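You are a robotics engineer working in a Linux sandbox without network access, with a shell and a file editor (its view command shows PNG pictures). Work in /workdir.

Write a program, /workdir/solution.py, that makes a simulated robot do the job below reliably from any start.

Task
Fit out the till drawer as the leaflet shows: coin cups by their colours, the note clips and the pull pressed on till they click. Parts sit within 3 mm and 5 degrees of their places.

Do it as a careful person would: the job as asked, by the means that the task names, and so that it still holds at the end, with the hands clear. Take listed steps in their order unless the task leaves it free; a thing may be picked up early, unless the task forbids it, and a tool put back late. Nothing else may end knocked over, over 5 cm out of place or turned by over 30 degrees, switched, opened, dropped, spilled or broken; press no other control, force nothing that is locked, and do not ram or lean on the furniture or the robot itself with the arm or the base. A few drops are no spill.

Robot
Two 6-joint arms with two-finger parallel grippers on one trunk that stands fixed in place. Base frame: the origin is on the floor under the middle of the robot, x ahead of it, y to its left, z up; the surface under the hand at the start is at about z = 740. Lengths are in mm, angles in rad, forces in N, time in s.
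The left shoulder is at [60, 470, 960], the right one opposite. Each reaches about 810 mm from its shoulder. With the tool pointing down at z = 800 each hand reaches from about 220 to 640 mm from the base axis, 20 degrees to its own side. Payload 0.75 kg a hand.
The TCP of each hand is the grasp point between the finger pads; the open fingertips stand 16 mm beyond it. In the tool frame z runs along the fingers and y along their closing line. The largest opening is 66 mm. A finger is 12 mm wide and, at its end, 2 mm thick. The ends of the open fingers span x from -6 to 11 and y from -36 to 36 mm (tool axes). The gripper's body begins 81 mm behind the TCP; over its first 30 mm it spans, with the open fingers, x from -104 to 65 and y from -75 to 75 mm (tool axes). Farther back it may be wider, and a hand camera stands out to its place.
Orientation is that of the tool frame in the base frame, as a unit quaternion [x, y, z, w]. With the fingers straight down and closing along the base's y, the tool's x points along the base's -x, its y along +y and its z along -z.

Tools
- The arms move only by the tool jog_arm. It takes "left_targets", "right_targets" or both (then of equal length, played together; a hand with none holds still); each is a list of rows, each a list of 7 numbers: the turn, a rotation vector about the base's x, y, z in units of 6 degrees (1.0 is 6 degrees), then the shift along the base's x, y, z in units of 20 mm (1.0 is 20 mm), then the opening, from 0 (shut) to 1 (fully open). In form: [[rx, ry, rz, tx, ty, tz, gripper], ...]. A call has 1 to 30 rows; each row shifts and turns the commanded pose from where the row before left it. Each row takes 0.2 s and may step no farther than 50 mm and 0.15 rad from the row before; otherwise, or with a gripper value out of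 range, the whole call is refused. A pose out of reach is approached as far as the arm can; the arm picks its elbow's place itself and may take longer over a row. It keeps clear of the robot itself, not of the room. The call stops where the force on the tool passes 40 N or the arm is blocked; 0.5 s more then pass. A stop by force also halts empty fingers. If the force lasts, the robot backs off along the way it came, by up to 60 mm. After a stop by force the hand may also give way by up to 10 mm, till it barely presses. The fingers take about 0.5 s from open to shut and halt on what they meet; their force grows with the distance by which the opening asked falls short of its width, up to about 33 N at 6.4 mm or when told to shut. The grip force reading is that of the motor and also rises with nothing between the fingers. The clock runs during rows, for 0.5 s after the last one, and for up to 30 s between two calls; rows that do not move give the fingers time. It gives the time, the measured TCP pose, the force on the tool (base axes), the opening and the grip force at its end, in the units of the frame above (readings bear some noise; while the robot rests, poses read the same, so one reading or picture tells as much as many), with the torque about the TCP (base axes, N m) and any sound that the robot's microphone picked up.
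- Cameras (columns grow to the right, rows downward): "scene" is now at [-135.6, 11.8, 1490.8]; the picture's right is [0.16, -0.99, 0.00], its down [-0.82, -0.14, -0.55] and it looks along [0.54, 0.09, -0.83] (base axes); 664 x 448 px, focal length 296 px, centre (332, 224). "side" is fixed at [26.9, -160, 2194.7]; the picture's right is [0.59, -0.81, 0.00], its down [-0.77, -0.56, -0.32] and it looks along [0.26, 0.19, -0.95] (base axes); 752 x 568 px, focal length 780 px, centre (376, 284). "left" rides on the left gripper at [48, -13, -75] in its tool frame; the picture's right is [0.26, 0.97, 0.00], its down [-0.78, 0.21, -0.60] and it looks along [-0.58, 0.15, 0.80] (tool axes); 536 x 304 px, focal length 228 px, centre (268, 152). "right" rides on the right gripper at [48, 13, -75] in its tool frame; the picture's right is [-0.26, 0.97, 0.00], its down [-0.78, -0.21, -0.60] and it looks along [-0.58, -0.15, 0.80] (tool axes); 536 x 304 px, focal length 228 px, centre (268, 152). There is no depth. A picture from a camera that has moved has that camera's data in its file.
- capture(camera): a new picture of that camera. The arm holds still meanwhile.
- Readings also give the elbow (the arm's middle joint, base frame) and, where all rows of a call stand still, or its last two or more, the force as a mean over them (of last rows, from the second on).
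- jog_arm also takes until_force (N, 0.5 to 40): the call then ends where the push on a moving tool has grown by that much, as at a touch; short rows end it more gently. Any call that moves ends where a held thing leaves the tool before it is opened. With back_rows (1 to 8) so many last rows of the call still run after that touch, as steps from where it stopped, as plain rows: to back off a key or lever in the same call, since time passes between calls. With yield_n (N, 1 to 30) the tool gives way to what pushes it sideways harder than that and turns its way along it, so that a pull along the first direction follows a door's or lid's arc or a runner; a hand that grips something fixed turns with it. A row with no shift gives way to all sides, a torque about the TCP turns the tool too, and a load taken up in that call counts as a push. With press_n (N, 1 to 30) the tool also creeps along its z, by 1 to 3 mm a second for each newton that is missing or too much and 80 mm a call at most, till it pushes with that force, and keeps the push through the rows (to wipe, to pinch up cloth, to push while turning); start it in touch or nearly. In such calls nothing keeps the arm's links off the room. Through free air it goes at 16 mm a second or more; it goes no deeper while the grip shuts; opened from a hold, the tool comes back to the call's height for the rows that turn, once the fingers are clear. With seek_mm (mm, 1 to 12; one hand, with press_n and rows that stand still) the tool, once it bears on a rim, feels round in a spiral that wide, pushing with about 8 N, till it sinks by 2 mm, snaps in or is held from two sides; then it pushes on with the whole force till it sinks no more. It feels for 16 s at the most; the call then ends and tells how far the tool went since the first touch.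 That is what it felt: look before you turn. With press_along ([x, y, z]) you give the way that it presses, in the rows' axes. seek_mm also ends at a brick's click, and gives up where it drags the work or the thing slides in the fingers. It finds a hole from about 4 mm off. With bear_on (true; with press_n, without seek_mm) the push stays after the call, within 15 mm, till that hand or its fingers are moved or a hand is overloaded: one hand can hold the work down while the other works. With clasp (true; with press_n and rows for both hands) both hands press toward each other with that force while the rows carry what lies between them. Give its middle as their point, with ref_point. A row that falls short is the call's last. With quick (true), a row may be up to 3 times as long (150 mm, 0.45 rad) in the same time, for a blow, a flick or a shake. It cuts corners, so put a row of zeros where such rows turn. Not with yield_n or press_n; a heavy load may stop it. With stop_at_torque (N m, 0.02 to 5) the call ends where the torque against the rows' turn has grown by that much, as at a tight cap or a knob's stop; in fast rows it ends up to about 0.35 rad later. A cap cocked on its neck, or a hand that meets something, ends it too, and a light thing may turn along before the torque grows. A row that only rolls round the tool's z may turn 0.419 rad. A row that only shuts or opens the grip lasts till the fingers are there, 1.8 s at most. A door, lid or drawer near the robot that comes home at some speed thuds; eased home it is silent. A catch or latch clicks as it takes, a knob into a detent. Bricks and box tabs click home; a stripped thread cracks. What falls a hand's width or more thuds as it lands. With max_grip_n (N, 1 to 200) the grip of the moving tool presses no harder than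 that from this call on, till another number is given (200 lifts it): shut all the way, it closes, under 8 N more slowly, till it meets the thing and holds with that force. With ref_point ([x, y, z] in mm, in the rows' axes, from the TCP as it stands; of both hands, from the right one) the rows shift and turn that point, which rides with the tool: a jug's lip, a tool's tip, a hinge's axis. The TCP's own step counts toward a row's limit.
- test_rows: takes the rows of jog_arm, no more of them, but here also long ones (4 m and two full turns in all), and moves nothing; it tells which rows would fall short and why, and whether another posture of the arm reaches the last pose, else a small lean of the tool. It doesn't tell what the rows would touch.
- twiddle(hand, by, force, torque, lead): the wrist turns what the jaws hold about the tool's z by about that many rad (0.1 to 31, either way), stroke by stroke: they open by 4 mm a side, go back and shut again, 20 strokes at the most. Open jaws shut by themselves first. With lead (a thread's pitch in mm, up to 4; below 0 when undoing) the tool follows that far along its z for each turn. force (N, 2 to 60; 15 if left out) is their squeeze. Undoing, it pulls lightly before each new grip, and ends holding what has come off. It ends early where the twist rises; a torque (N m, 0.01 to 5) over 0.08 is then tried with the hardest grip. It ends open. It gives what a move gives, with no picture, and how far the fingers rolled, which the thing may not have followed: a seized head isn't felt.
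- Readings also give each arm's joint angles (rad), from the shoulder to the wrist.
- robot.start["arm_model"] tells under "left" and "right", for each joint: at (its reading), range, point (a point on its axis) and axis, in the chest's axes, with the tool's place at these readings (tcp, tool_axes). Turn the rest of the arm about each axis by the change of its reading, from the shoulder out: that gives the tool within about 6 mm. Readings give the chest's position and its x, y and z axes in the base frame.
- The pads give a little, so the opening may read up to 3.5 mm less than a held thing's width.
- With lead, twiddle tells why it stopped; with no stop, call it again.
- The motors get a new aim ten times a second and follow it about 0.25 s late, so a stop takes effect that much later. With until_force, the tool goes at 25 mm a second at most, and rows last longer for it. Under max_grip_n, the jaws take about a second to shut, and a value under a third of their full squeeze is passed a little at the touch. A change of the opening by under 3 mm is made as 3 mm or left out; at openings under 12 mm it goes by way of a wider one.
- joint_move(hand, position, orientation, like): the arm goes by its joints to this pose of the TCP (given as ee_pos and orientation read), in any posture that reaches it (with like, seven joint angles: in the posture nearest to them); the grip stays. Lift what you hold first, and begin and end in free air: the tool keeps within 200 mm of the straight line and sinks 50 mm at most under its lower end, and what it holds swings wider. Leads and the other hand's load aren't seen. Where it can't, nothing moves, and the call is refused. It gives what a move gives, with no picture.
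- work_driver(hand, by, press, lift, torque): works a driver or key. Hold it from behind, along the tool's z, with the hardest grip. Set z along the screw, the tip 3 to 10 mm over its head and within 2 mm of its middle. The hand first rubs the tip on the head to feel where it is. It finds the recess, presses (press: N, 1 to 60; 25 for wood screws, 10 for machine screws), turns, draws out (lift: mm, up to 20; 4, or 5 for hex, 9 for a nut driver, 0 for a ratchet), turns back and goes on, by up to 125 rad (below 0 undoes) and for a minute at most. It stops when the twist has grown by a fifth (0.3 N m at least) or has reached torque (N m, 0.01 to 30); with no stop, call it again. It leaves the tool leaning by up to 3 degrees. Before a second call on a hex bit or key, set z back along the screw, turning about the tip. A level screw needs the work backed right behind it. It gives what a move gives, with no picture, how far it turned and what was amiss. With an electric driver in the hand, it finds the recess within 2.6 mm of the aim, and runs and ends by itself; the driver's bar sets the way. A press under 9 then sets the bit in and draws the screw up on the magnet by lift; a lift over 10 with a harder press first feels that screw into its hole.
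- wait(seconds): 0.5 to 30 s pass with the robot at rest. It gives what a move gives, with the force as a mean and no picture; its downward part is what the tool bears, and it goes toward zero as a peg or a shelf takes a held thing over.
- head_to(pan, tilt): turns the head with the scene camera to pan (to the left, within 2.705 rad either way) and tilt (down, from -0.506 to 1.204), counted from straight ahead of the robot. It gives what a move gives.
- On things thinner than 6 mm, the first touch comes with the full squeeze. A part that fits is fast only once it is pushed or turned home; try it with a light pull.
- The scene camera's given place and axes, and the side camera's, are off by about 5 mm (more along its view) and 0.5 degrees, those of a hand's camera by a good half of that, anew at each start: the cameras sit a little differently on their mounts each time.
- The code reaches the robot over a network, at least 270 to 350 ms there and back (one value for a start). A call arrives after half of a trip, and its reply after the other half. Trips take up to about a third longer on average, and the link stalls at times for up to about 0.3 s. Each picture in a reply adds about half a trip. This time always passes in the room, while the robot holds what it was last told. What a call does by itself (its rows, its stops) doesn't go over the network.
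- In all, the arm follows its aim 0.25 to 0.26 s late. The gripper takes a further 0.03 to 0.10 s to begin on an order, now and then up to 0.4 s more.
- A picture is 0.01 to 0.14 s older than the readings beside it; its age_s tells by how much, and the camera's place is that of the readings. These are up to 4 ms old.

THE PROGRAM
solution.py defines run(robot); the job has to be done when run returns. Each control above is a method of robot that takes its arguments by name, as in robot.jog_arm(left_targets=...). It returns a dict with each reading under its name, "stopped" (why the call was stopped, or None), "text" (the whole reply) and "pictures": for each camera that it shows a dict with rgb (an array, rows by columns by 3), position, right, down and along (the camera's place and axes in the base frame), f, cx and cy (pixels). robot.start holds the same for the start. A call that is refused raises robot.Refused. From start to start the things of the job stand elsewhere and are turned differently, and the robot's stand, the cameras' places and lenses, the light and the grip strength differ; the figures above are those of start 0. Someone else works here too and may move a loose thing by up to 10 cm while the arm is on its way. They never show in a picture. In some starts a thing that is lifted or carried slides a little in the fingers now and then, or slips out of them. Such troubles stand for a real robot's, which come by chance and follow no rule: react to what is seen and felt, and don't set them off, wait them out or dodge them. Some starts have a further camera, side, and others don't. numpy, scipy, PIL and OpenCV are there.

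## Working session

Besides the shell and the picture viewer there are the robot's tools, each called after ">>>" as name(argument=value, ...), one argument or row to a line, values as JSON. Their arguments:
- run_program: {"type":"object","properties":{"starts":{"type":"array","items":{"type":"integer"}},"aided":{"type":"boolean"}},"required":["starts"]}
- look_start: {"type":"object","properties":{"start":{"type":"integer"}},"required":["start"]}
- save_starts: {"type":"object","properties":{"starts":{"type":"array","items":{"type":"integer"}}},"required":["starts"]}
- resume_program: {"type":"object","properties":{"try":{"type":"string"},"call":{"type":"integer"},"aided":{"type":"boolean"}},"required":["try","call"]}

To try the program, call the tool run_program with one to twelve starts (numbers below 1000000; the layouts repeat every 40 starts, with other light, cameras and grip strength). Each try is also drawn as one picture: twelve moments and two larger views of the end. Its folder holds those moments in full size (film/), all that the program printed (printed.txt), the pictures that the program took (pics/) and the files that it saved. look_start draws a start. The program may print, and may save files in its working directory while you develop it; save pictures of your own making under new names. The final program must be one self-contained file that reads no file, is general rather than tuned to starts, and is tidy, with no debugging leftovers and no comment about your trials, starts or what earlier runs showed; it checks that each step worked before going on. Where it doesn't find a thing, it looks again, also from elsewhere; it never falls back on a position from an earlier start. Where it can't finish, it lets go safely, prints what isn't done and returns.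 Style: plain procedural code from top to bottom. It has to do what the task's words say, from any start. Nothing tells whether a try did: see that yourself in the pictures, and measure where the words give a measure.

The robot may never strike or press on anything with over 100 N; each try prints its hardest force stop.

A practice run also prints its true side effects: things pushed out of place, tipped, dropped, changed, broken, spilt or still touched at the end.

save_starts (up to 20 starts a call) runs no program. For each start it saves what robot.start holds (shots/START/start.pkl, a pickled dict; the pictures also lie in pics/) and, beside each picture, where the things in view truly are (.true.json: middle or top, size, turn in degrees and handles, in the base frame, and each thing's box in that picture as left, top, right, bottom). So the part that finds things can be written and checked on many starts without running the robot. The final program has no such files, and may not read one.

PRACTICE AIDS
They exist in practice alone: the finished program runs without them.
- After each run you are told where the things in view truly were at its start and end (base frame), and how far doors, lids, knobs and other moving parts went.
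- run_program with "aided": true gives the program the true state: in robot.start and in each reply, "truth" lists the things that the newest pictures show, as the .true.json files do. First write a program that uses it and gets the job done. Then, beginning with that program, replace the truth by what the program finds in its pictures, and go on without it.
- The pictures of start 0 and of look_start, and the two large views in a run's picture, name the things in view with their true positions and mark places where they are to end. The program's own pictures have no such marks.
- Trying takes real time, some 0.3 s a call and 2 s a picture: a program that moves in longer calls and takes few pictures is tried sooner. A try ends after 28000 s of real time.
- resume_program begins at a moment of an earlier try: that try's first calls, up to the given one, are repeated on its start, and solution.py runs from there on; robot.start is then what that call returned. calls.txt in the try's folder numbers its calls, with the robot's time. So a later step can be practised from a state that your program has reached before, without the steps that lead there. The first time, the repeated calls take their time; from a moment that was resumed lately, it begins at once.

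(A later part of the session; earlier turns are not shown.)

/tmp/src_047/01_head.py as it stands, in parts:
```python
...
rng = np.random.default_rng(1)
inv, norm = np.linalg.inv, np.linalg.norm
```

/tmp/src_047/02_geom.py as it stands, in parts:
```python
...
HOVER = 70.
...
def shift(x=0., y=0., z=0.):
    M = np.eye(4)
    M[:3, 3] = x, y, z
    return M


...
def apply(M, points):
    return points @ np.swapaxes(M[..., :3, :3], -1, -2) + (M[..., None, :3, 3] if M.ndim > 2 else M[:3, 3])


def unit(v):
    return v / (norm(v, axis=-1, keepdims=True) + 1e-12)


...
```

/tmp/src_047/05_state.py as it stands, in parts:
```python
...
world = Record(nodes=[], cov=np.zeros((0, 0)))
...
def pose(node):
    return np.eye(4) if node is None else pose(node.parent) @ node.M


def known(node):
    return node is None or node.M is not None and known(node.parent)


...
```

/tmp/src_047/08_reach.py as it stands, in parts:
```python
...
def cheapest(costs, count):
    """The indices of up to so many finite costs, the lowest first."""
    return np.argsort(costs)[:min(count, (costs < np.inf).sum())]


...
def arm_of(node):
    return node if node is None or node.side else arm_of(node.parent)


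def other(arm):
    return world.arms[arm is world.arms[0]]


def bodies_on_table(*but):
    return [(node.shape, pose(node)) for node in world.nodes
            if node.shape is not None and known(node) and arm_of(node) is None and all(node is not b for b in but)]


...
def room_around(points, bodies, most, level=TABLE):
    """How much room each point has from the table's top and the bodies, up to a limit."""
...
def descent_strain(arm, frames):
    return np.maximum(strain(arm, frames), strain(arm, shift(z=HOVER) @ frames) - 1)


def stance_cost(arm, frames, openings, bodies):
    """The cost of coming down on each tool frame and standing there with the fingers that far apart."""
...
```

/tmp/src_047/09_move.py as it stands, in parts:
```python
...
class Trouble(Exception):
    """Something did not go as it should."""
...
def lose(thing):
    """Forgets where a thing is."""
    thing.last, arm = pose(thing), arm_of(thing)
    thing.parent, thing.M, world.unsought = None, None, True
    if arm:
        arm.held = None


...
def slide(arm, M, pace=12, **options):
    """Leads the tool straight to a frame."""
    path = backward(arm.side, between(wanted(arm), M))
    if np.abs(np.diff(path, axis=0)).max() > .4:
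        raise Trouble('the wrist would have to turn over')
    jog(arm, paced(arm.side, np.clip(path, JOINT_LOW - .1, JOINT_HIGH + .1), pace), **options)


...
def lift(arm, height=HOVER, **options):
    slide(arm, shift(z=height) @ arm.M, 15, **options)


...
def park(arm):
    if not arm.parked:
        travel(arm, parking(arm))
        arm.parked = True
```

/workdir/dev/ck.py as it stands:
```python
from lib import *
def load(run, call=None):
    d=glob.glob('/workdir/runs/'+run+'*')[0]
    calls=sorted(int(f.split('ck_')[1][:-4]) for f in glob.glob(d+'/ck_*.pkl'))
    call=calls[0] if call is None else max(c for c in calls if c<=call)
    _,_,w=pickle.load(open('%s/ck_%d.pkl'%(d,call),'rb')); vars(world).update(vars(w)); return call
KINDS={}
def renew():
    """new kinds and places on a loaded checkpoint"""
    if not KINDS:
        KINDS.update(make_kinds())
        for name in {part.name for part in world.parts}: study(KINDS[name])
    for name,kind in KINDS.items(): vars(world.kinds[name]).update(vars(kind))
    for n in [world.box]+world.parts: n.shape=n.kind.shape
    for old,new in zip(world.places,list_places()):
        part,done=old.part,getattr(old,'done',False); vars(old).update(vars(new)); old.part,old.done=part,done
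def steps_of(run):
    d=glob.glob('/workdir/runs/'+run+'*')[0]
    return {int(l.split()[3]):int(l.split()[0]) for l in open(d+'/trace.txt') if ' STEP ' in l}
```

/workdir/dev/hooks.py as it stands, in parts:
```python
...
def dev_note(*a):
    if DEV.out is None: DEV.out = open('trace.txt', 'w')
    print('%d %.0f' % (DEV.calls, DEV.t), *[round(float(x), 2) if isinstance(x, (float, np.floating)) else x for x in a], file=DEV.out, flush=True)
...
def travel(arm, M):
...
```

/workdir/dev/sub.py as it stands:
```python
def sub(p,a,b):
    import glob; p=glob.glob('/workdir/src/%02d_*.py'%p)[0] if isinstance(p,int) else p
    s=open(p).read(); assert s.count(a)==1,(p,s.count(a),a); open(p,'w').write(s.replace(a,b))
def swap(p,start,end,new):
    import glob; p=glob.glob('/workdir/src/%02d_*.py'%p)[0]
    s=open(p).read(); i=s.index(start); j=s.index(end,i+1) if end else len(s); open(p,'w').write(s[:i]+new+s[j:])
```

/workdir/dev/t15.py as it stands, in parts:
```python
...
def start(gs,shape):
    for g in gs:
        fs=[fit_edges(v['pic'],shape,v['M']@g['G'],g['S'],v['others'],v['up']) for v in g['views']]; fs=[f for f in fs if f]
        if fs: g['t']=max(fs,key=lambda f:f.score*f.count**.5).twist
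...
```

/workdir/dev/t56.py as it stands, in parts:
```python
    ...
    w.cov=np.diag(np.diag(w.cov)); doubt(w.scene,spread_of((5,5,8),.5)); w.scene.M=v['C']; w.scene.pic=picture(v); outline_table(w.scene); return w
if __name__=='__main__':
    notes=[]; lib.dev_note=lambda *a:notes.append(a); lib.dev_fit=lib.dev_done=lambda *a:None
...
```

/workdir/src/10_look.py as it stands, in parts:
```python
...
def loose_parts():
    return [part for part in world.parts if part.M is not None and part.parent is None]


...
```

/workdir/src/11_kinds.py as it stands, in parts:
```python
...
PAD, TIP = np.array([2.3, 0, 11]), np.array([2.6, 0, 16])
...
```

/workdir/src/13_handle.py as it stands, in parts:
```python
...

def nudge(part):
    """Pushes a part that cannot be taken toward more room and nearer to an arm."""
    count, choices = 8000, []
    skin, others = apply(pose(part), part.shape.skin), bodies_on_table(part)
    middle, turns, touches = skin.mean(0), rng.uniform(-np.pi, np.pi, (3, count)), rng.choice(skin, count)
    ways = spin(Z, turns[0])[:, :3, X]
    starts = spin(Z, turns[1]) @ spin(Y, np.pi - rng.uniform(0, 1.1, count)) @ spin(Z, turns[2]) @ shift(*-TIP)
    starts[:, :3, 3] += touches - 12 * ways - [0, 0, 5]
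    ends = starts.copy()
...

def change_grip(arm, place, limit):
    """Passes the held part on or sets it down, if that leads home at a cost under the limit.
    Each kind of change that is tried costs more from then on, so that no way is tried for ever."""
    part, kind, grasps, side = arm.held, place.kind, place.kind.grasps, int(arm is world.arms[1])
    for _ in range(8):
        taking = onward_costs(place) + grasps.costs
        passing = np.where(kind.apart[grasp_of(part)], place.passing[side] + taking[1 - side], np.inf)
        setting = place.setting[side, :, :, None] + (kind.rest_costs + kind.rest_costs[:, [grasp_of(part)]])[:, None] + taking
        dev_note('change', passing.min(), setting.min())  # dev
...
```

View /workdir/v/m.png

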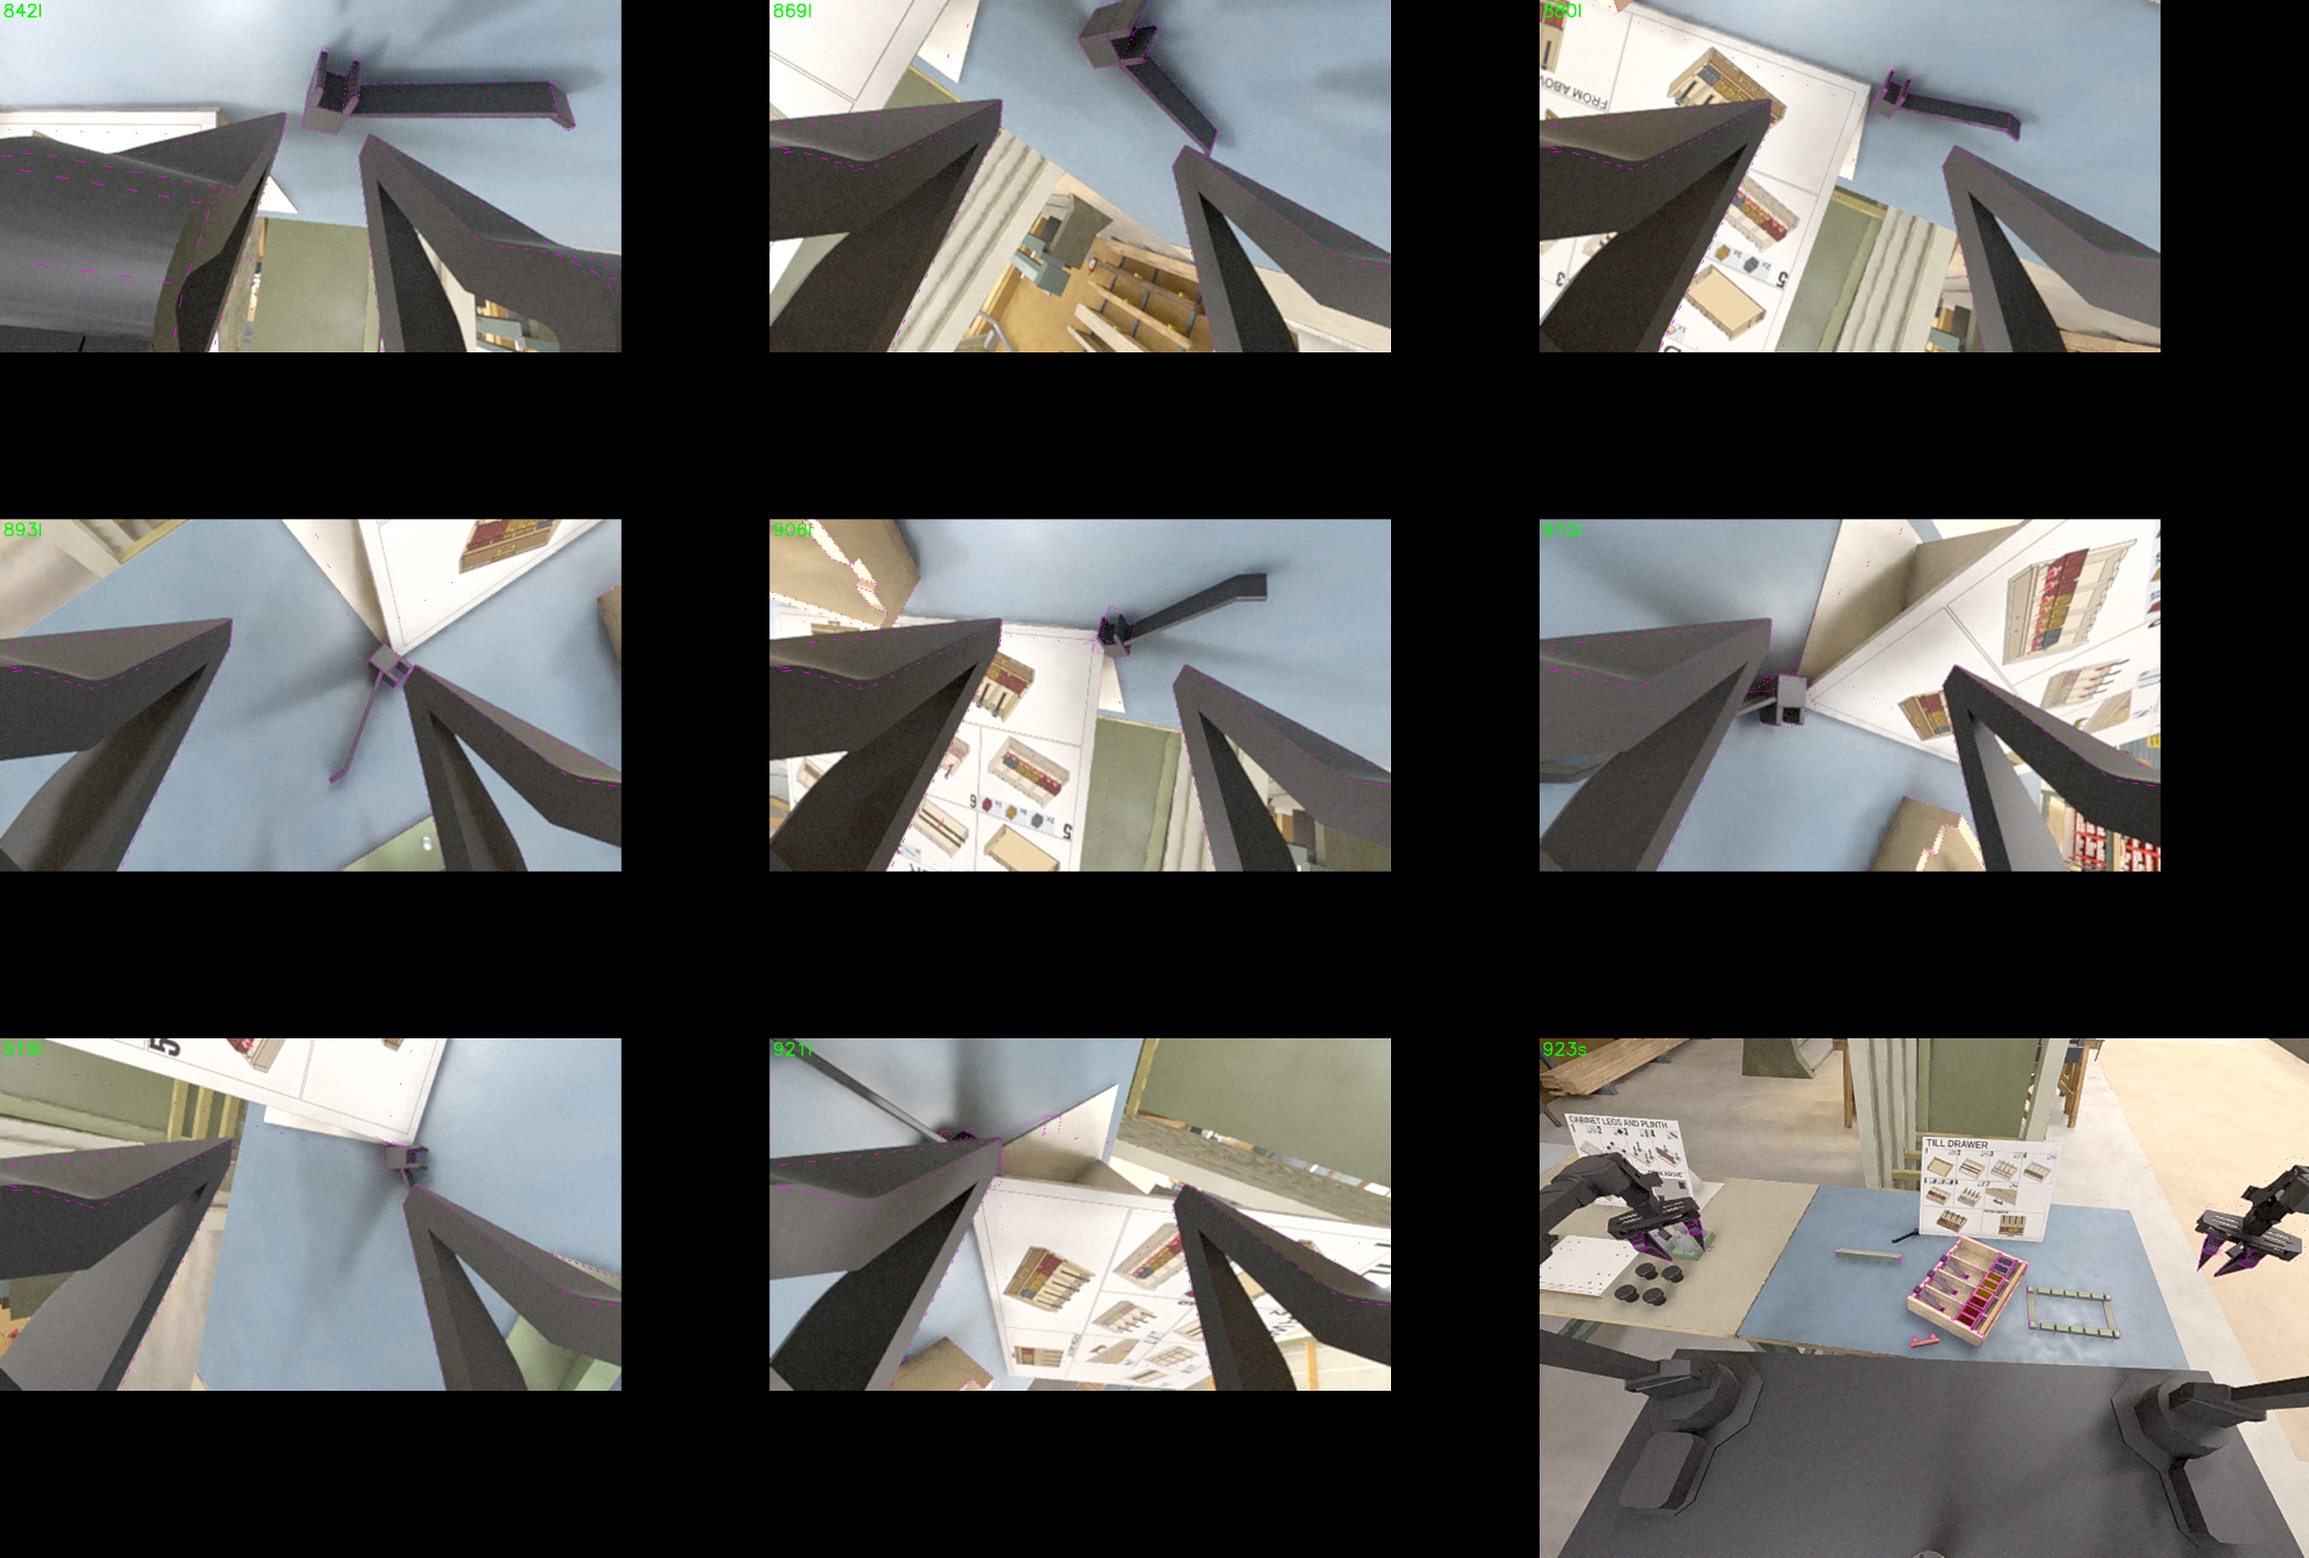

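```bash
cd /workdir/dev && sed -n 1,50p ../src/02_geom.py; cat ../src/10_look.py | sed -n 1,400p
```

```text
# ---------------------------------------------------------------- frames and arm kinematics

LINKS = [((0, 0, 0), Z), ((0, 0, 0), Y), ((59.55, 0, 300), Y), ((0, 0, 300), Z), ((0, 0, 0), Y), ((0, 0, 0), Z)]
WRIST_TO_TCP = 199.7
HOVER = 70.
JOINT_LOW = np.array([-3.0, -1.75, 0.45, -2.6, 0.25, -2.98])
JOINT_HIGH = np.array([3.0, 1.2, 3.0, 2.6, 2.12, 2.98])


def shift(x=0., y=0., z=0.):
    M = np.eye(4)
    M[:3, 3] = x, y, z
    return M


def spin(axis, angle):
    """The turn about a coordinate axis; an array of angles gives a stack of frames."""
    M = np.zeros(np.shape(angle) + (4, 4)) + np.eye(4)
    i, j = (axis + 1) % 3, (axis + 2) % 3
    M[..., i, i] = M[..., j, j] = np.cos(angle)
    M[..., j, i] = np.sin(angle)
    M[..., i, j] = -np.sin(angle)
    return M


def frame_of(twist):
    M = shift(*twist[:3])
    M[:3, :3] = Rotation.from_rotvec(twist[3:]).as_matrix()
    return M


def twist_of(M):
    return np.r_[M[:3, 3], Rotation.from_matrix(M[:3, :3]).as_rotvec()]


def gap(A, B):
    """The shift and the turn that lead from frame A to frame B, in the base's axes."""
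    return np.r_[B[:3, 3] - A[:3, 3], Rotation.from_matrix(B[:3, :3] @ A[:3, :3].T).as_rotvec()]


def adjoint(M):
    R = M[:3, :3]
    return np.block([[R, np.cross(M[:3, 3], R.T).T], [np.zeros((3, 3)), R]])


def apply(M, points):
    return points @ np.swapaxes(M[..., :3, :3], -1, -2) + (M[..., None, :3, 3] if M.ndim > 2 else M[:3, 3])


def unit(v):
# ---------------------------------------------------------------- looking for things and at things

def snap(camera):
    reply = world.robot.capture(camera=camera.name)
    shot, arm = reply['pictures'][camera.name], camera.parent
    camera.pic = picture(shot)
    dev_snap(camera, reply)  # dev
    if arm:
        arm.q = sharpen(arm.side, arm.q, arm.lens, shot['position'])
        imagine(arm)
    return shot


def quality(fit):
    return 0 if fit is None or fit.count <= 16 or fit.surprise > 40 else (fit.score + fit.weakest) / 2


def seated_spread(place, depth):
    """The spread of a part that is guided in its place but may stand that far out; and the frame that it is counted in."""
    along, radius = np.abs(place.way), place.kind.shape.radius
    tilts = np.minimum(np.where(along, 40, 57 * depth) / radius, 4)
    return spread_of(np.where(along, depth, .5 + 2 * np.abs(place.wall) * (place.mate is None)), tilts), pose(world.box) @ shift(*place.M[:3, 3])


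def leeway(thing):
    """How a thing may have shifted unseen: a spread, and the frame that it is counted in."""
    arm = arm_of(thing)
    if arm:
        return spread_of((7, .2, 7), (.3, 8, .3)), arm.M @ shift(*PAD)
    if thing.parent is world.box:
        return next(seated_spread(place, 6) for place in world.places if place.part is thing)
    return free_play(thing.kind, pose(thing)), None


def best_fit(camera, thing):
    """Fits the thing where it is expected. Where that goes badly it looks wider, and then whether the thing has shifted."""
    fit = match(camera, thing)
    if fit is None or fit.count <= thing.kind.least:
        return None
    dev_fit(camera, thing, fit)  # dev

    def bettered(spread):
        again = max((match(camera, thing, spread=spread) for _ in range(2)), key=quality)
        dev_fit(camera, thing, again, 'again')  # dev
        return again if quality(again) > max(quality(fit) + .06, thing.kind.fair) and again.count > .6 * fit.count else None

    if quality(fit) < .58:
        fit = bettered(3 * relation(thing, camera)[1]) or fit
    if quality(fit) < .56 or fit.surprise > 20:
        kept = world.cov.copy()
        loosen(thing, *leeway(thing))
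        shifted = bettered(None)
        if shifted:
            return shifted
        world.cov = kept
    return fit


def own_edges(edges, rival):
    """Which of the edge points lie on no edge of the rival."""
    apart = edges.pixels[:, None] - rival.pixels
    return ~((np.abs((apart * rival.normal).sum(2)) < 2) & (norm(apart, axis=2) < 20) & (np.abs(edges.normal @ rival.normal.T) > .85)).any(1)


def turn_round(camera, thing, M):
    """Weighs frame M against those that look much the same, by the edges in which they differ. True if one of them wins."""
    exact, leads = spread_of(.05, .02), []
    for turn in thing.kind.unlike:
        fits = [match(camera, thing, M @ T, exact) for T in (np.eye(4), turn)]
        if None in fits:
            return False
        leads.append(np.subtract(*[(a.trust - .35)[own_edges(a.edges, b.edges)].sum() for a, b in (fits, fits[::-1])]))
    thing.leads = thing.leads + np.array(leads)
    dev_note('  way round', thing.name, np.round(leads, 1), np.round(thing.leads, 1))  # dev
    if thing.leads.min() > -2.5:
        return False
    turn = thing.kind.unlike[thing.leads.argmin()]
    change = np.eye(len(world.cov))
    change[thing.slot, thing.slot] = adjoint(inv(turn))
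    thing.M, thing.leads, world.cov = thing.M @ turn, 0 * thing.leads, change @ world.cov @ change.T
    return True


def certainty(thing):
    """By how much the thing's way round leads over the others."""
    return thing.leads.min(initial=np.inf)


def follow(camera, thing):
    """Learns the thing's place from the last picture. True if it is seen, False if it is gone, None if that can't be told."""
    fit = best_fit(camera, thing)
    for _ in range(2):
        if fit and fit.score > .35 and camera.parent and certainty(thing) < 15 and turn_round(camera, thing, pose(thing) @ frame_of(fit.twist)):
            fit = best_fit(camera, thing)
        else:
            break
    thing.quality = quality(fit)
    if thing.quality > thing.kind.fair:
        learn(thing, camera, fit)
        return True
    return False if fit and fit.count > 2 * thing.kind.least else None


def look(camera, *things):
    """Takes a picture and follows the box and the things in it. Tells whether the last of them is seen."""
    snap(camera)
    seen = None
    for thing in [world.box] * (known(world.box) and all(thing is not world.box for thing in things)) + list(things):
        seen = thing.seen = follow(camera, thing)
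    dev_done(camera)  # dev
    return seen


def detect(camera, things):
    """Looks in the last picture for those of the things whose place isn't known, and gives the ones found.
    The surest finds are taken first."""
    missing = [thing for thing in dict(zip(map(id, things), things)).values() if thing.M is None]
    samples = list({thing.name: thing for thing in missing}.values()) * (1 if camera.parent else 2)
    finds = [(*find, thing.kind) for thing in samples for find in judge_all(camera, thing)]
    dev_note('  finds', camera.name, {n.name: sorted([round(float(f[0]), 2) for f in finds if f[2].name == n.name])[:-5:-1] for n in missing})  # dev
    for score, M, kind in sorted(finds, key=lambda find: -find[0]):
        thing = next((thing for thing in missing if thing.kind is kind and thing.M is None), None)
        if thing is None or score < kind.sure - .06 * (camera.parent is None):
            continue
        points, taken = apply(M, kind.shape.inner), [t for t in world.fixtures + world.parts if known(t) and t.name != kind.holder]
        if np.mean(room_around(points, [(t.shape, pose(t)) for t in taken], 5, -np.inf) < 4) > (.2 if kind.grasps else .5):
            continue
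        put(thing, None, M, free_play(kind, M) + spread_of((6, 6, 0), (0, 0, 1)))
        thing.leads, thing.doubts = np.zeros(len(kind.unlike)), 0
        thing.seen = follow(camera, thing)
        dev_note('  detect', thing.name, round(score, 2), M[:3, 3].round(), thing.seen)  # dev
        if not thing.seen and kind.grasps:
            thing.M = None
    dev_done(camera)  # dev
    return list(filter(known, missing))


def corner_doubt(thing, spread, weights=np.eye(3)):
    """How unsure the thing's worst corner is in its worst direction."""
    slopes = [weights @ adjoint(shift(*-corner))[:3] for corner in (thing.shape.low, thing.shape.high)]
    return max(np.linalg.eigvalsh(J @ spread @ J.T)[-1] for J in slopes) ** .5


def view_gain(camera, things):
    """How much a picture would tell about the things."""
    view, gain = inv(pose(camera)), 0
    for thing in things:
        M = view @ pose(thing)
        others = neighbours(camera, thing, M)
        edges = visible_edges(camera.pic, thing.shape, M, others, view[:3, Z])
        info = edges.slope.T @ edges.slope / (4 + len(edges.index) / 30) * (len(edges.index) > 1.5 * thing.kind.least)
        before = relation(thing, camera)[1] + spread_of(.3, .2)
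        after = inv(inv(before) + info)
        gain += np.linalg.slogdet(before @ inv(after))[1] / 2 + 6 * np.log(corner_doubt(thing, before) / corner_doubt(thing, after))
        if certainty(thing) < 4:
            rival = visible_edges(camera.pic, thing.shape, M @ thing.kind.unlike[thing.leads.argmin()], others, view[:3, Z])
            gain += min(own_edges(edges, rival).sum() + own_edges(rival, edges).sum(), 40) / 4
    return gain


def views_of(arm, target, distance, field):
    """Tool frames from which the hand's camera sees a point within a field between the fingers, and their costs."""
    count = 2500
    turns, aims = rng.uniform(-np.pi, np.pi, (2, count)), rng.uniform([-field, -.3, 1], [field, field - .25, 1], (count, 3))
    frames = spin(Z, turns[0]) @ spin(Y, np.pi - rng.uniform(0, 1.1, count)) @ spin(Z, turns[1])
    spots = apply(arm.camera.M, aims * rng.uniform(.8, 1.3, (count, 1)) * distance)
    rays = unit(apply(frames, (spots - arm.camera.M[:3, 3])[:, None])[:, 0])
    frames[:, :3, 3] = target - apply(frames, spots[:, None])[:, 0]
    away = np.abs(backward(arm.side, frames) - arm.q).max(1)
    costs = np.where(rays[:, Z] < -.45, .4 * strain(arm, frames) + .7 * away + rays[:, Z], np.inf)
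    best = cheapest(costs + rng.uniform(0, 8, count), 80)
    return frames[best], costs[best]


def go_and_see(target, things=(), arms=None, distance=170, margin=22):
    """Brings the camera of a free hand to where it sees the most of the things. Gives that camera."""
    choices = []
    for arm in arms or [arm for arm in world.arms if not arm.held]:
        frames, costs = views_of(arm, target, distance, .4 if things else .1)
        if len(frames) == 0:
            continue
        arm.opening, was = 66., arm.opening
        clear = arm_room(arm, backward(arm.side, frames), margin + 1) > margin
        arm.opening = was
        for M, cost in list(zip(frames[clear], costs[clear]))[:20]:
            imagine(arm, M)
            choices.append((cost + arm.parked - view_gain(arm.camera, things), arm, M))
        imagine(arm)
    if not choices:
        if distance > 330:
            raise Trouble('no place to look from')
        return go_and_see(target, things, arms, 1.3 * distance, margin)
    _, arm, M = min(choices, key=lambda choice: choice[0])
    if not other(arm).held:
        park(other(arm))
    arm.opening = 66.
    travel(arm, M)
    return arm.camera


def inspect(thing, *also):
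    """Looks at a thing from a good place."""
    camera = go_and_see(apply(pose(thing), thing.shape.middle), [thing, *also], distance=130 + .4 * thing.shape.radius)
    return look(camera, *also, thing)


def confirm(part):
    """Looks from close by at a part that seems to be found. If it is not there, that picture is searched for it."""
    for tries_left in (2, 1, 0):
        try:
            camera = go_and_see(apply(pose(part), part.shape.middle), [part], distance=150 + .5 * part.shape.radius, margin=45)
        except Trouble:
            break
        if look(camera, part) and judge(camera, part, pose(part))[0] > part.kind.sure - .05:
            dev_note('  confirmed', part.name, judge(camera, part, pose(part))[0])  # dev
            part.doubts = -1
            return
        dev_note('  unconfirmed', part.name, part.seen, judge(camera, part, pose(part))[0])  # dev
        part.M = None
        if not (tries_left and detect(camera, [part])):
            break
    part.M = None


def in_sight(camera, points):
    """Which of the points the last picture shows from near enough, and clear of its rim and the fingers."""
    local = apply(inv(pose(camera)), points)
    clear = cv2.erode(colour_map(camera, 'open'), np.ones((51, 51)), borderValue=0)
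    return (local[:, Z] > 0) & (norm(local, axis=1) < 370) & (sample(clear, project(camera.pic, local)) > .5)


def explore(*spots):
    """Looks at the first of the spots for all that is missing. Gives the spots that are still to be seen."""
    spots = np.array(spots)
    unseen = norm(spots - spots[0], axis=1) > 60
    try:
        camera = go_and_see(spots[0], distance=235, margin=55)
    except Trouble:
        return spots[unseen]
    review(camera)
    unseen &= ~in_sight(camera, spots)
    detect(camera, [world.box, *world.fixtures])
    for part in detect(camera, world.parts):
        if world.begun or not part.kind.plain or part.quality < .55:
            confirm(part)
    return spots[unseen]


def loose_parts():
    return [part for part in world.parts if part.M is not None and part.parent is None]


def strays():
    return [part for part in loose_parts() if in_box(apply(pose(part), part.shape.skin)).any()]


def review(camera):
    """Takes a picture and checks all the loose parts that it shows. What is missed more often than seen is gone."""
    things = loose_parts()
    look(camera, *filter(known, world.fixtures[1:]), *things)
    for thing in things:
        thing.doubts = max(thing.doubts + {True: -1, False: 1, None: 0}[thing.seen], -1)
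        if thing.doubts > 0:
            dev_note('  gone', thing.name)  # dev
            lose(thing)


def find_lost():
    """Looks for what has gone missing since the last search."""
    if not known(world.box):
        search([world.box])
    if not known(world.box):
        raise Trouble('the box was not found')
    if world.unsought:
        search(world.parts)


def search(things):
    """Finds the things whose place isn't known: with the head's camera, then with the hands' all over the table."""
    for arm in world.arms:
        park(arm)
    look(world.scene)
    detect(world.scene, [thing for thing in things if thing.kind.plain and not may_be_perched(thing.kind)])
    missing = {thing.name: thing.kind for thing in things if thing.M is None}
    hints = [suggest(world.scene, kind) for kind in missing.values()]
    spots = [thing.last[:3, 3] * [1, 1, 0] + [0, 0, TABLE] for thing in things if thing.M is None and thing.last is not None]
    spots += [frames[k][:3, 3] for k in range(6) for frames in hints if k < len(frames)]
    spots += [(x, y, TABLE) for y in range(540, -541, -180) for x in (280, 460, 640)]
    spots = np.vstack([spots, rng.uniform([200, -650, TABLE], [750, 650, TABLE], (400, 3))])
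    spots = spots[over_table(spots) > -world.overhang / 2]
    while len(spots) and not all(map(known, things)):
        spots = explore(*spots)
    world.unsought = False


def take_stock():
    """Makes sure of all the loose parts. What no hand's camera has seen, or the head's camera misses now, is looked at."""
    for arm in world.arms:
        park(arm)
    look(world.scene, *loose_parts())
    for part in loose_parts():
        part.doubts = max(part.doubts, 0 if part.seen is False else -1)
    for searches_left in (2, 1, 0):
        for part in loose_parts():
            if known(part) and part.doubts >= 0:
                explore(pose(part)[:3, 3])
        if all(map(known, world.fixtures + world.parts)) or not searches_left:
            break
        search(world.fixtures + world.parts)
```

```bash
cd /workdir/dev && python3 - <<'E'
from sub import *
sub(2,'''def spin(axis, angle):''','''def shifts(steps):
    M = np.tile(np.eye(4), (len(steps), 1, 1))
    M[:, :3, 3] = steps
    return M


def spin(axis, angle):''')
swap(13,"def nudge(part):","def change_grip",'''def rakes(part, count=12000):
    """Ways to push a part: the tool frames to start from, the strokes, the openings, and how poor an outcome each promises.
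    The part should end with room and near an arm; it keeps straight best with a fingertip on each side of its middle."""
    skin = apply(pose(part), rng.choice(part.shape.skin, 300))
    ways, openings = shift(*skin.mean(0)) @ spin(Z, rng.uniform(-np.pi, np.pi, count)), rng.choice([0, 18, 40], count)
    aside, rise, length, lean, roll = rng.uniform([-25, 2, 15, -1.1, -.15], [25, 12, 70, 1.1, .15], (count, 5)).T
    local = apply(inv(ways), skin)
    lanes = [np.abs(local[..., Y] - (aside + s * openings / 2)[:, None]) < 3 for s in (-1, 1)]
    corners = np.array([local.min(1, initial=99, where=lane[..., None]) for lane in lanes])
    tips = np.c_[corners.min(0)[:, X] - 13, aside, corners.max(0)[:, Z] + rise]
    turns = np.pi * rng.integers(2, size=(2, count)) + rng.uniform(-1.6, 1.6, (2, count)) * (openings == 0)
    starts = ways @ shifts(tips) @ spin(Z, turns[0]) @ spin(X, roll) @ spin(Y, np.pi + lean) @ spin(Z, turns[1]) @ shift(*-TIP)
    moves = ways[:, :3, X] * length[:, None]
    room = room_around(skin[:60] + moves[:, None] + [0, 0, 3], bodies_on_table(part), 16, -np.inf).min(1)
    losses = norm((skin.mean(0) + moves - [400, np.copysign(330, skin[:, Y].mean()), 0]) * [.3, .15, 0], axis=1) - room / 2 + rise / 4
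    losses += np.ptp(corners[..., X], axis=0) / 5 + np.maximum(np.abs(aside) + 14 - openings / 2, 0) / 2.5
    return starts, moves + 10 * ways[:, :3, X], openings, np.where((room > 0) & (corners.max((0, 2)) < 99), losses, np.inf)


def nudge(part):
    """Pushes a part that cannot be taken to where it can."""
    (starts, strokes, openings, losses), choices = rakes(part), []
    ends = shifts(strokes) @ starts
    for arm in world.arms:
        best = cheapest(descent_strain(arm, starts) + descent_strain(arm, ends) + losses, 400)
        costs = (losses[best] + stance_cost(arm, starts[best], openings[best], bodies_on_table())
                 + stance_cost(arm, ends[best], openings[best], bodies_on_table(part)))
        choices += [(costs[k], arm, best[k]) for k in cheapest(costs, 1)]
    if not choices:
        lose(part)
        raise Trouble('the %s can be neither taken nor pushed' % part.name)
    _, arm, k = min(choices, key=lambda choice: choice[0])
    dev_note('MARK', 'NUDGE', strokes[k].round(), openings[k])  # dev
    park(other(arm))
    arm.opening = float(openings[k])
    travel(arm, shift(z=HOVER) @ starts[k])
    slide(arm, shift(z=10) @ starts[k])
    lose(part)
    slide(arm, shift(z=-2) @ starts[k], 5, learning=0)
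    slide(arm, shift(z=-2) @ ends[k], 5, learning=0)
    slide(arm, shift(*-6 * unit(strokes[k])) @ ends[k], 5, learning=0)
    lift(arm)


''')
E
cat > t82.py <<'E'
from ck import *
import time
class Stop(Exception): pass
G=nudge.__globals__
def note(*a):
    if a[:2]==('MARK','NUDGE'): raise Stop(a[2],a[3])
G['dev_note']=note
def pc(part):
    g=part.kind.grasps
    return min((stance_cost(arm,pose(part)@g.frames,np.minimum(g.widths+5,66),bodies_on_table(part))+g.costs).min() for arm in world.arms)
for run,step,at in [('047_start130',17,(677,144)),('047_start134',18,(218,147)),('047_start138',17,(708,227)),('040_start100',8,(662,-114)),('040_start107',1,(576,-123)),('040_start107',13,(718,-84)),('045_start113',0,(735,210)),('045_start113',0,(669,165)),('044_start118',18,(754,-230))]:
    load(run,steps_of(run)[step]); renew()
    part=min(loose_parts(),key=lambda p:norm(pose(p)[:2,3]-at)); out=['%.0f'%pc(part)]; t=time.time()
    for n in range(3):
        M=pose(part)
        try: nudge(part)
        except Stop as s:
            v,o=s.args; part.M=shift(*v-10*unit(v))@M; out.append('%s o%d -> %.0f'%(v[:2],o,pc(part)))
        except Trouble as e: part.M=M; out.append('none')
    print(run,part.name,*out,'%.1fs'%((time.time()-t)/3),flush=True)
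E
python3 t82.py
```

```text
047_start130 note clip 8 [-68.  13.] o40 -> 4 [ 11. -23.] o0 -> 4 [-15. -75.] o0 -> 5 1.3s
047_start134 pull 5 [20. 73.] o0 -> 4 [49. 57.] o0 -> 1 [72. 29.] o18 -> 0 1.5s
047_start138 note clip inf [-15. -59.] o0 -> inf [24. 10.] o0 -> inf [-27. -28.] o0 -> inf 0.9s
040_start100 red cup inf none none none 1.1s
040_start107 long divider inf [ 28. -69.] o0 -> 0 [-47.  35.] o0 -> inf [-34.  61.] o18 -> inf 1.2s
040_start107 note clip 1 [-60. -31.] o18 -> 0 [-70.   5.] o18 -> 0 [-75.  -7.] o18 -> 0 1.1s
045_start113 note clip inf none none none 0.9s
045_start113 note clip inf [-44.  56.] o40 -> 2 [-63. -30.] o0 -> 1 [-73. -19.] o18 -> 0 1.2s
044_start118 pull inf [34.  7.] o0 -> inf none none 0.9s
```

```bash
cd /workdir/dev && cat > top.py <<'E'
from ck import *
def top(centre=(650,0),half=170,px=420,label=''):
    im=np.full((px,px,3),255,np.uint8); s=px/2/half
    P=lambda p:np.c_[px/2-(p[:,1]-centre[1])*s,px/2-(p[:,0]-centre[0])*s].astype(np.int32)
    for n in world.nodes:
        if n.shape is not None and known(n) and arm_of(n) is None:
            for c in n.shape.corners:
                cv2.polylines(im,[cv2.convexHull(P(apply(pose(n),c)))],True,(0,0,0) if n.name!='leaflet' else (200,0,0),1)
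    for sd in (-1,1):
        for r in (700,750): cv2.circle(im,tuple(map(int,P(np.array([[60,470*sd]]))[0])),int(r*s),(0,0,255),1)
    cv2.putText(im,label,(3,14),0,.5,(0,120,0)); cv2.rectangle(im,(0,0),(px-1,px-1),(99,99,99)); return im
if __name__=='__main__':
    ims=[]
    for run,step,at in [('047_start138',17,(708,227)),('040_start100',8,(662,-114)),('040_start107',1,(650,-100)),('045_start113',0,(735,210)),('040_start107',17,(650,200)),('040_start100',17,(650,200))]:
        load(run,steps_of(run)[step]); ims.append(top(at,label=run))
    cv2.imwrite('/workdir/v/m.png',np.vstack([np.hstack(ims[:3]),np.hstack(ims[3:])]))
E
python3 top.py
```

```text
(no output)
```

View /workdir/v/m.png

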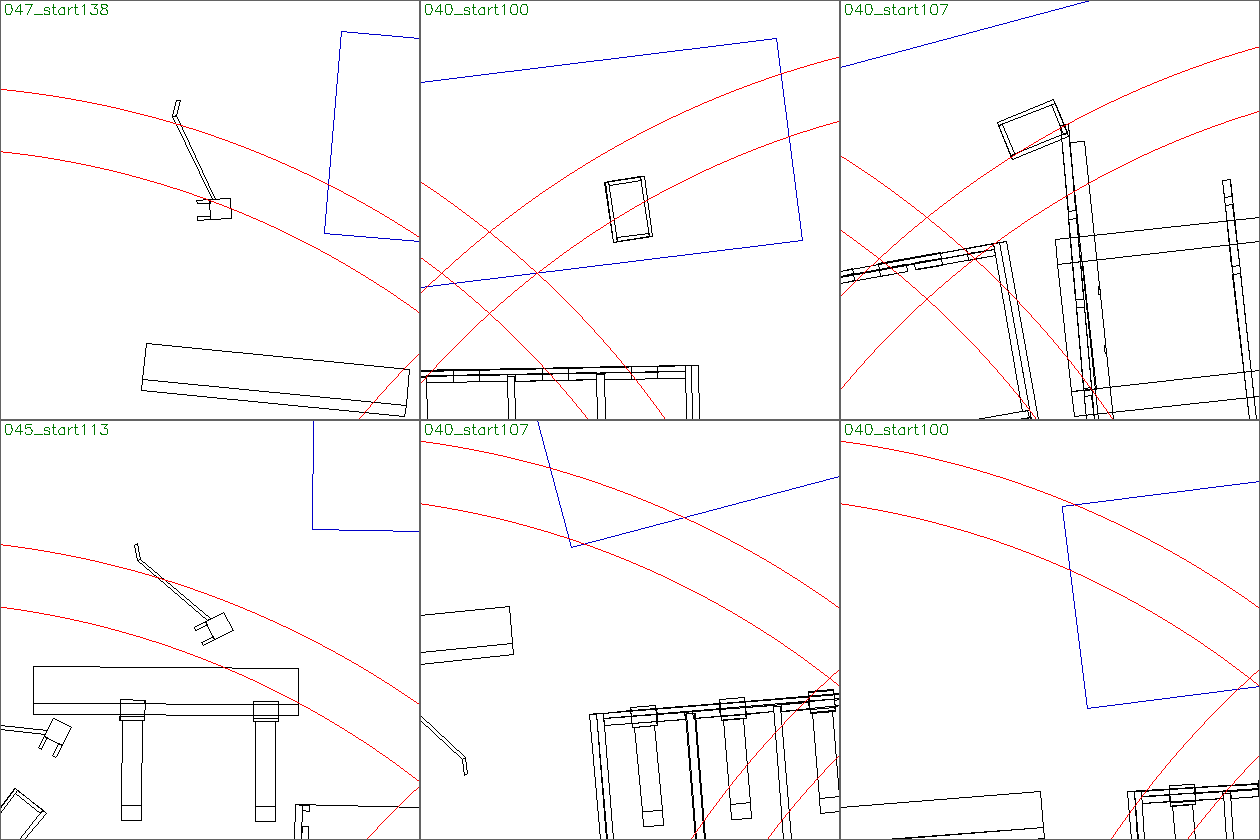

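```bash
cd /workdir && python3 - <<'E'
import pickle,glob,numpy as np
s=pickle.load(open(glob.glob('shots/*/start.pkl')[0],'rb'))
m=s['arm_model']['left']
print([ (j['range']) for j in (m['joints'] if 'joints' in m else [])] or m)
rows=[]
for p in glob.glob('runs/*/jogs.pkl'):
    f=open(p,'rb')
    while 1:
        try: j=pickle.load(f)
        except Exception: break
        if isinstance(j,dict) and 'aim' in j: rows.append((j['aim'][2],j['q'][2],j['want'][2],j['synced']))
r=np.array(rows,float); r=r[np.argsort(r[:,0])]; print(len(r)); print(r[:400:16].round(3))
E
grep -h "out of reach" runs/*/trace.txt | cut -c1-260 | awk 'NR%25==1' | head -8; ls dev | tr '\n' ' '; ls *.md notes* 2>/dev/null
```

```text
{'at': [0.14329, 0.08412, 0.0, 1.64602, 0.00297, 1.43344, 0.1398], 'range': [[-3.05433, 3.05433], [-1.81514, 1.22173], [0.0, 0.0], [0.03491, 3.10669], [-3.05433, 3.05433], [-1.8326, 2.19911], [-3.05433, 3.05433]], 'point': [[60.0, 470.0, -48.1], [60.0, 470.0, 0.0], [60.0, 470.0, 0.0], [143.7, 457.9, 293.9], [339.1, 429.7, 262.2], [436.8, 415.6, 246.3], [434.5, 415.7, 141.6]], 'axis': [[0.0, 0.0, -1.0], [0.1428, 0.9898, 0.0], [0.0, 0.0, 0.0], [0.1428, 0.9898, 0.0], [-0.9772, 0.141, 0.1587], [0.1423, 0.9898, -0.0029], [0.0221, -0.0003, 0.9998]], 'slides': [False, False, False, False, False, False, False], 'tcp': [432.5, 415.7, 46.6], 'tool_axes': [[-0.9998, 0.0022, 0.0213], [0.0022, 1.0, 0.0002], [-0.0213, 0.0003, -0.9998]]}
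30906
[[-3.683  1.823  1.189  1.   ]
 [ 0.34   0.333  0.36   1.   ]
 [ 0.485  0.48   0.495  1.   ]
 [ 0.55   0.546  0.551  0.   ]
 [ 0.604  0.644  0.624  1.   ]
 [ 0.623  0.642  0.649  1.   ]
 [ 0.636  0.661  0.669  1.   ]
 [ 0.645  0.677  0.665  1.   ]
 [ 0.654  0.652  0.668  1.   ]
 [ 0.659  0.698  0.704  1.   ]
 [ 0.664  0.691  0.675  1.   ]
 [ 0.669  0.71   0.709  1.   ]
 [ 0.674  0.691  0.69   1.   ]
 [ 0.68   0.699  0.691  1.   ]
 [ 0.684  0.639  0.677  1.   ]
 [ 0.689  0.681  0.695  1.   ]
 [ 0.693  0.707  0.712  1.   ]
 [ 0.697  0.723  0.718  0.   ]
 [ 0.7    0.721  0.711  1.   ]
 [ 0.703  0.709  0.732  0.   ]
 [ 0.705  0.75   0.736  0.   ]
 [ 0.708  0.719  0.714  1.   ]
 [ 0.713  0.738  0.726  1.   ]
 [ 0.718  0.737  0.746  1.   ]
 [ 0.722  0.745  0.752  1.   ]]
70 131   reply jog_arm None {'left hand out of reach, approached as far as the arm can': "row 18 (row 18: the arm would meet the robot's body; short by 10.0 mm and 0.0 rad)"}
302 578   reply jog_arm None {'left hand out of reach, approached as far as the arm can': "row 1 (row 1: the arm can't take that pose from this posture; short by 15.0 mm and 0.087 rad)"}
352 649   reply jog_arm None {'left hand out of reach, approached as far as the arm can': 'row 1 (row 1: joint 4, 5 at its end (1 is at the shoulder); short by 4.0 mm and 0.07 rad)'}
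429 766   reply jog_arm None {'left hand out of reach, approached as far as the arm can': 'row 2 (row 2: joint 2, 5 at its end (1 is at the shoulder); short by 7.0 mm and 0.017 rad)'}
936 1913   reply jog_arm None {'right hand out of reach, approached as far as the arm can': "row 1 (row 1: the arm would meet the robot's body; short by 22.0 mm and 0.017 rad)"}
76 171   reply jog_arm None {'right hand out of reach, approached as far as the arm can': "row 4 (row 4: the arm would meet the robot's body; short by 5.0 mm and 0.0 rad)"}
851 1786   reply jog_arm None {'left hand out of reach, approached as far as the arm can': "row 1 (row 1: the arm can't take that pose from this posture; short by 0.0 mm and 0.052 rad)"}
__pycache__ build.py cfg.json ck.py e1.py e2.py e3.py e30.py e31.py e32.py e33.py e34.py ex.py exp.py fake.py finger.pkl found9.pkl hooks.py jg.py kin.py lib.py mkck.py models.py mont.py mv.py names.py ov.py p1.py p2.py p3.py pm.py rp.py shapefit.py shapes1.pkl st.py sub.py t1.py t10.py t11.py t12.py t13.py t14.py t15.py t16.py t17.py t2.py t20.py t21.py t22.py t23.py t24.py t25.py t3.py t30.py t31.py t32.py t33.py t34.py t4.py t40.py t41.py t42.py t5.py t50.py t51.py t52.py t53.py t54.py t55.py t56.py t57.py t6.py t60.py t61.py t62.py t63.py t64.py t65.py t7.py t70.py t71.py t72.py t73.py t8.py t80.py t81.py t82.py t83.py t84.py t85.py t9.py top.py tr.sh vc.py views58.pkl NOTES.md
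```

```bash
cd /workdir; sed -n 50,100p src/02_geom.py
```

```text
def apply(M, points):
    return points @ np.swapaxes(M[..., :3, :3], -1, -2) + (M[..., None, :3, 3] if M.ndim > 2 else M[:3, 3])


def unit(v):
    return v / (norm(v, axis=-1, keepdims=True) + 1e-12)


def shoulder(side):
    return np.array([60., 470. * side, 960.])


def joint_frames(side, q):
    """The frames after each of the six joints, and the tool's."""
    frames = [shift(*shoulder(side))]
    for (offset, axis), angle in zip(LINKS, q):
        frames.append(frames[-1] @ shift(*offset) @ spin(axis, -side * angle if axis == Z else angle))
    return frames[1:] + [frames[-1] @ shift(z=WRIST_TO_TCP)]


def forward(side, q):
    return joint_frames(side, q)[-1]


def joint_twists(side, q, about=(0, 0, 0)):
    """The 6 x 6 matrix that takes small joint motions to the tool's twist about a point."""
    frames = joint_frames(side, q)
    axes = np.array([M[:3, axis] * (-side if axis == Z else 1) for M, (_, axis) in zip(frames, LINKS)])
    return np.vstack([np.cross([M[:3, 3] - about for M in frames[:6]], axes).T, axes.T])


def backward(side, M):
    """The joint angles, elbow up, for a tool frame or a stack of them."""
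    wrist = M[..., :3, 3] - WRIST_TO_TCP * M[..., :3, 2] - shoulder(side)
    upper, fore, crank = np.hypot(59.55, 300), 300, np.arctan2(59.55, 300)
    bend = np.arccos(np.clip(((wrist ** 2).sum(-1) - upper ** 2 - fore ** 2) / (2 * upper * fore), -1, 1))
    heading = np.arctan2(wrist[..., Y], wrist[..., X])
    lift = (np.arctan2(norm(wrist[..., :2], axis=-1), wrist[..., Z]) - crank
            - np.arctan2(fore * np.sin(bend), upper + fore * np.cos(bend)))
    W = spin(Y, -lift - bend - crank) @ spin(Z, -heading) @ M
    return np.stack([-side * heading, lift, bend + crank, -side * np.arctan2(W[..., 1, 2], W[..., 0, 2]),
                     np.arccos(np.clip(W[..., 2, 2], -1, 1)), -side * np.arctan2(W[..., 2, 1], -W[..., 2, 0])], -1)
```

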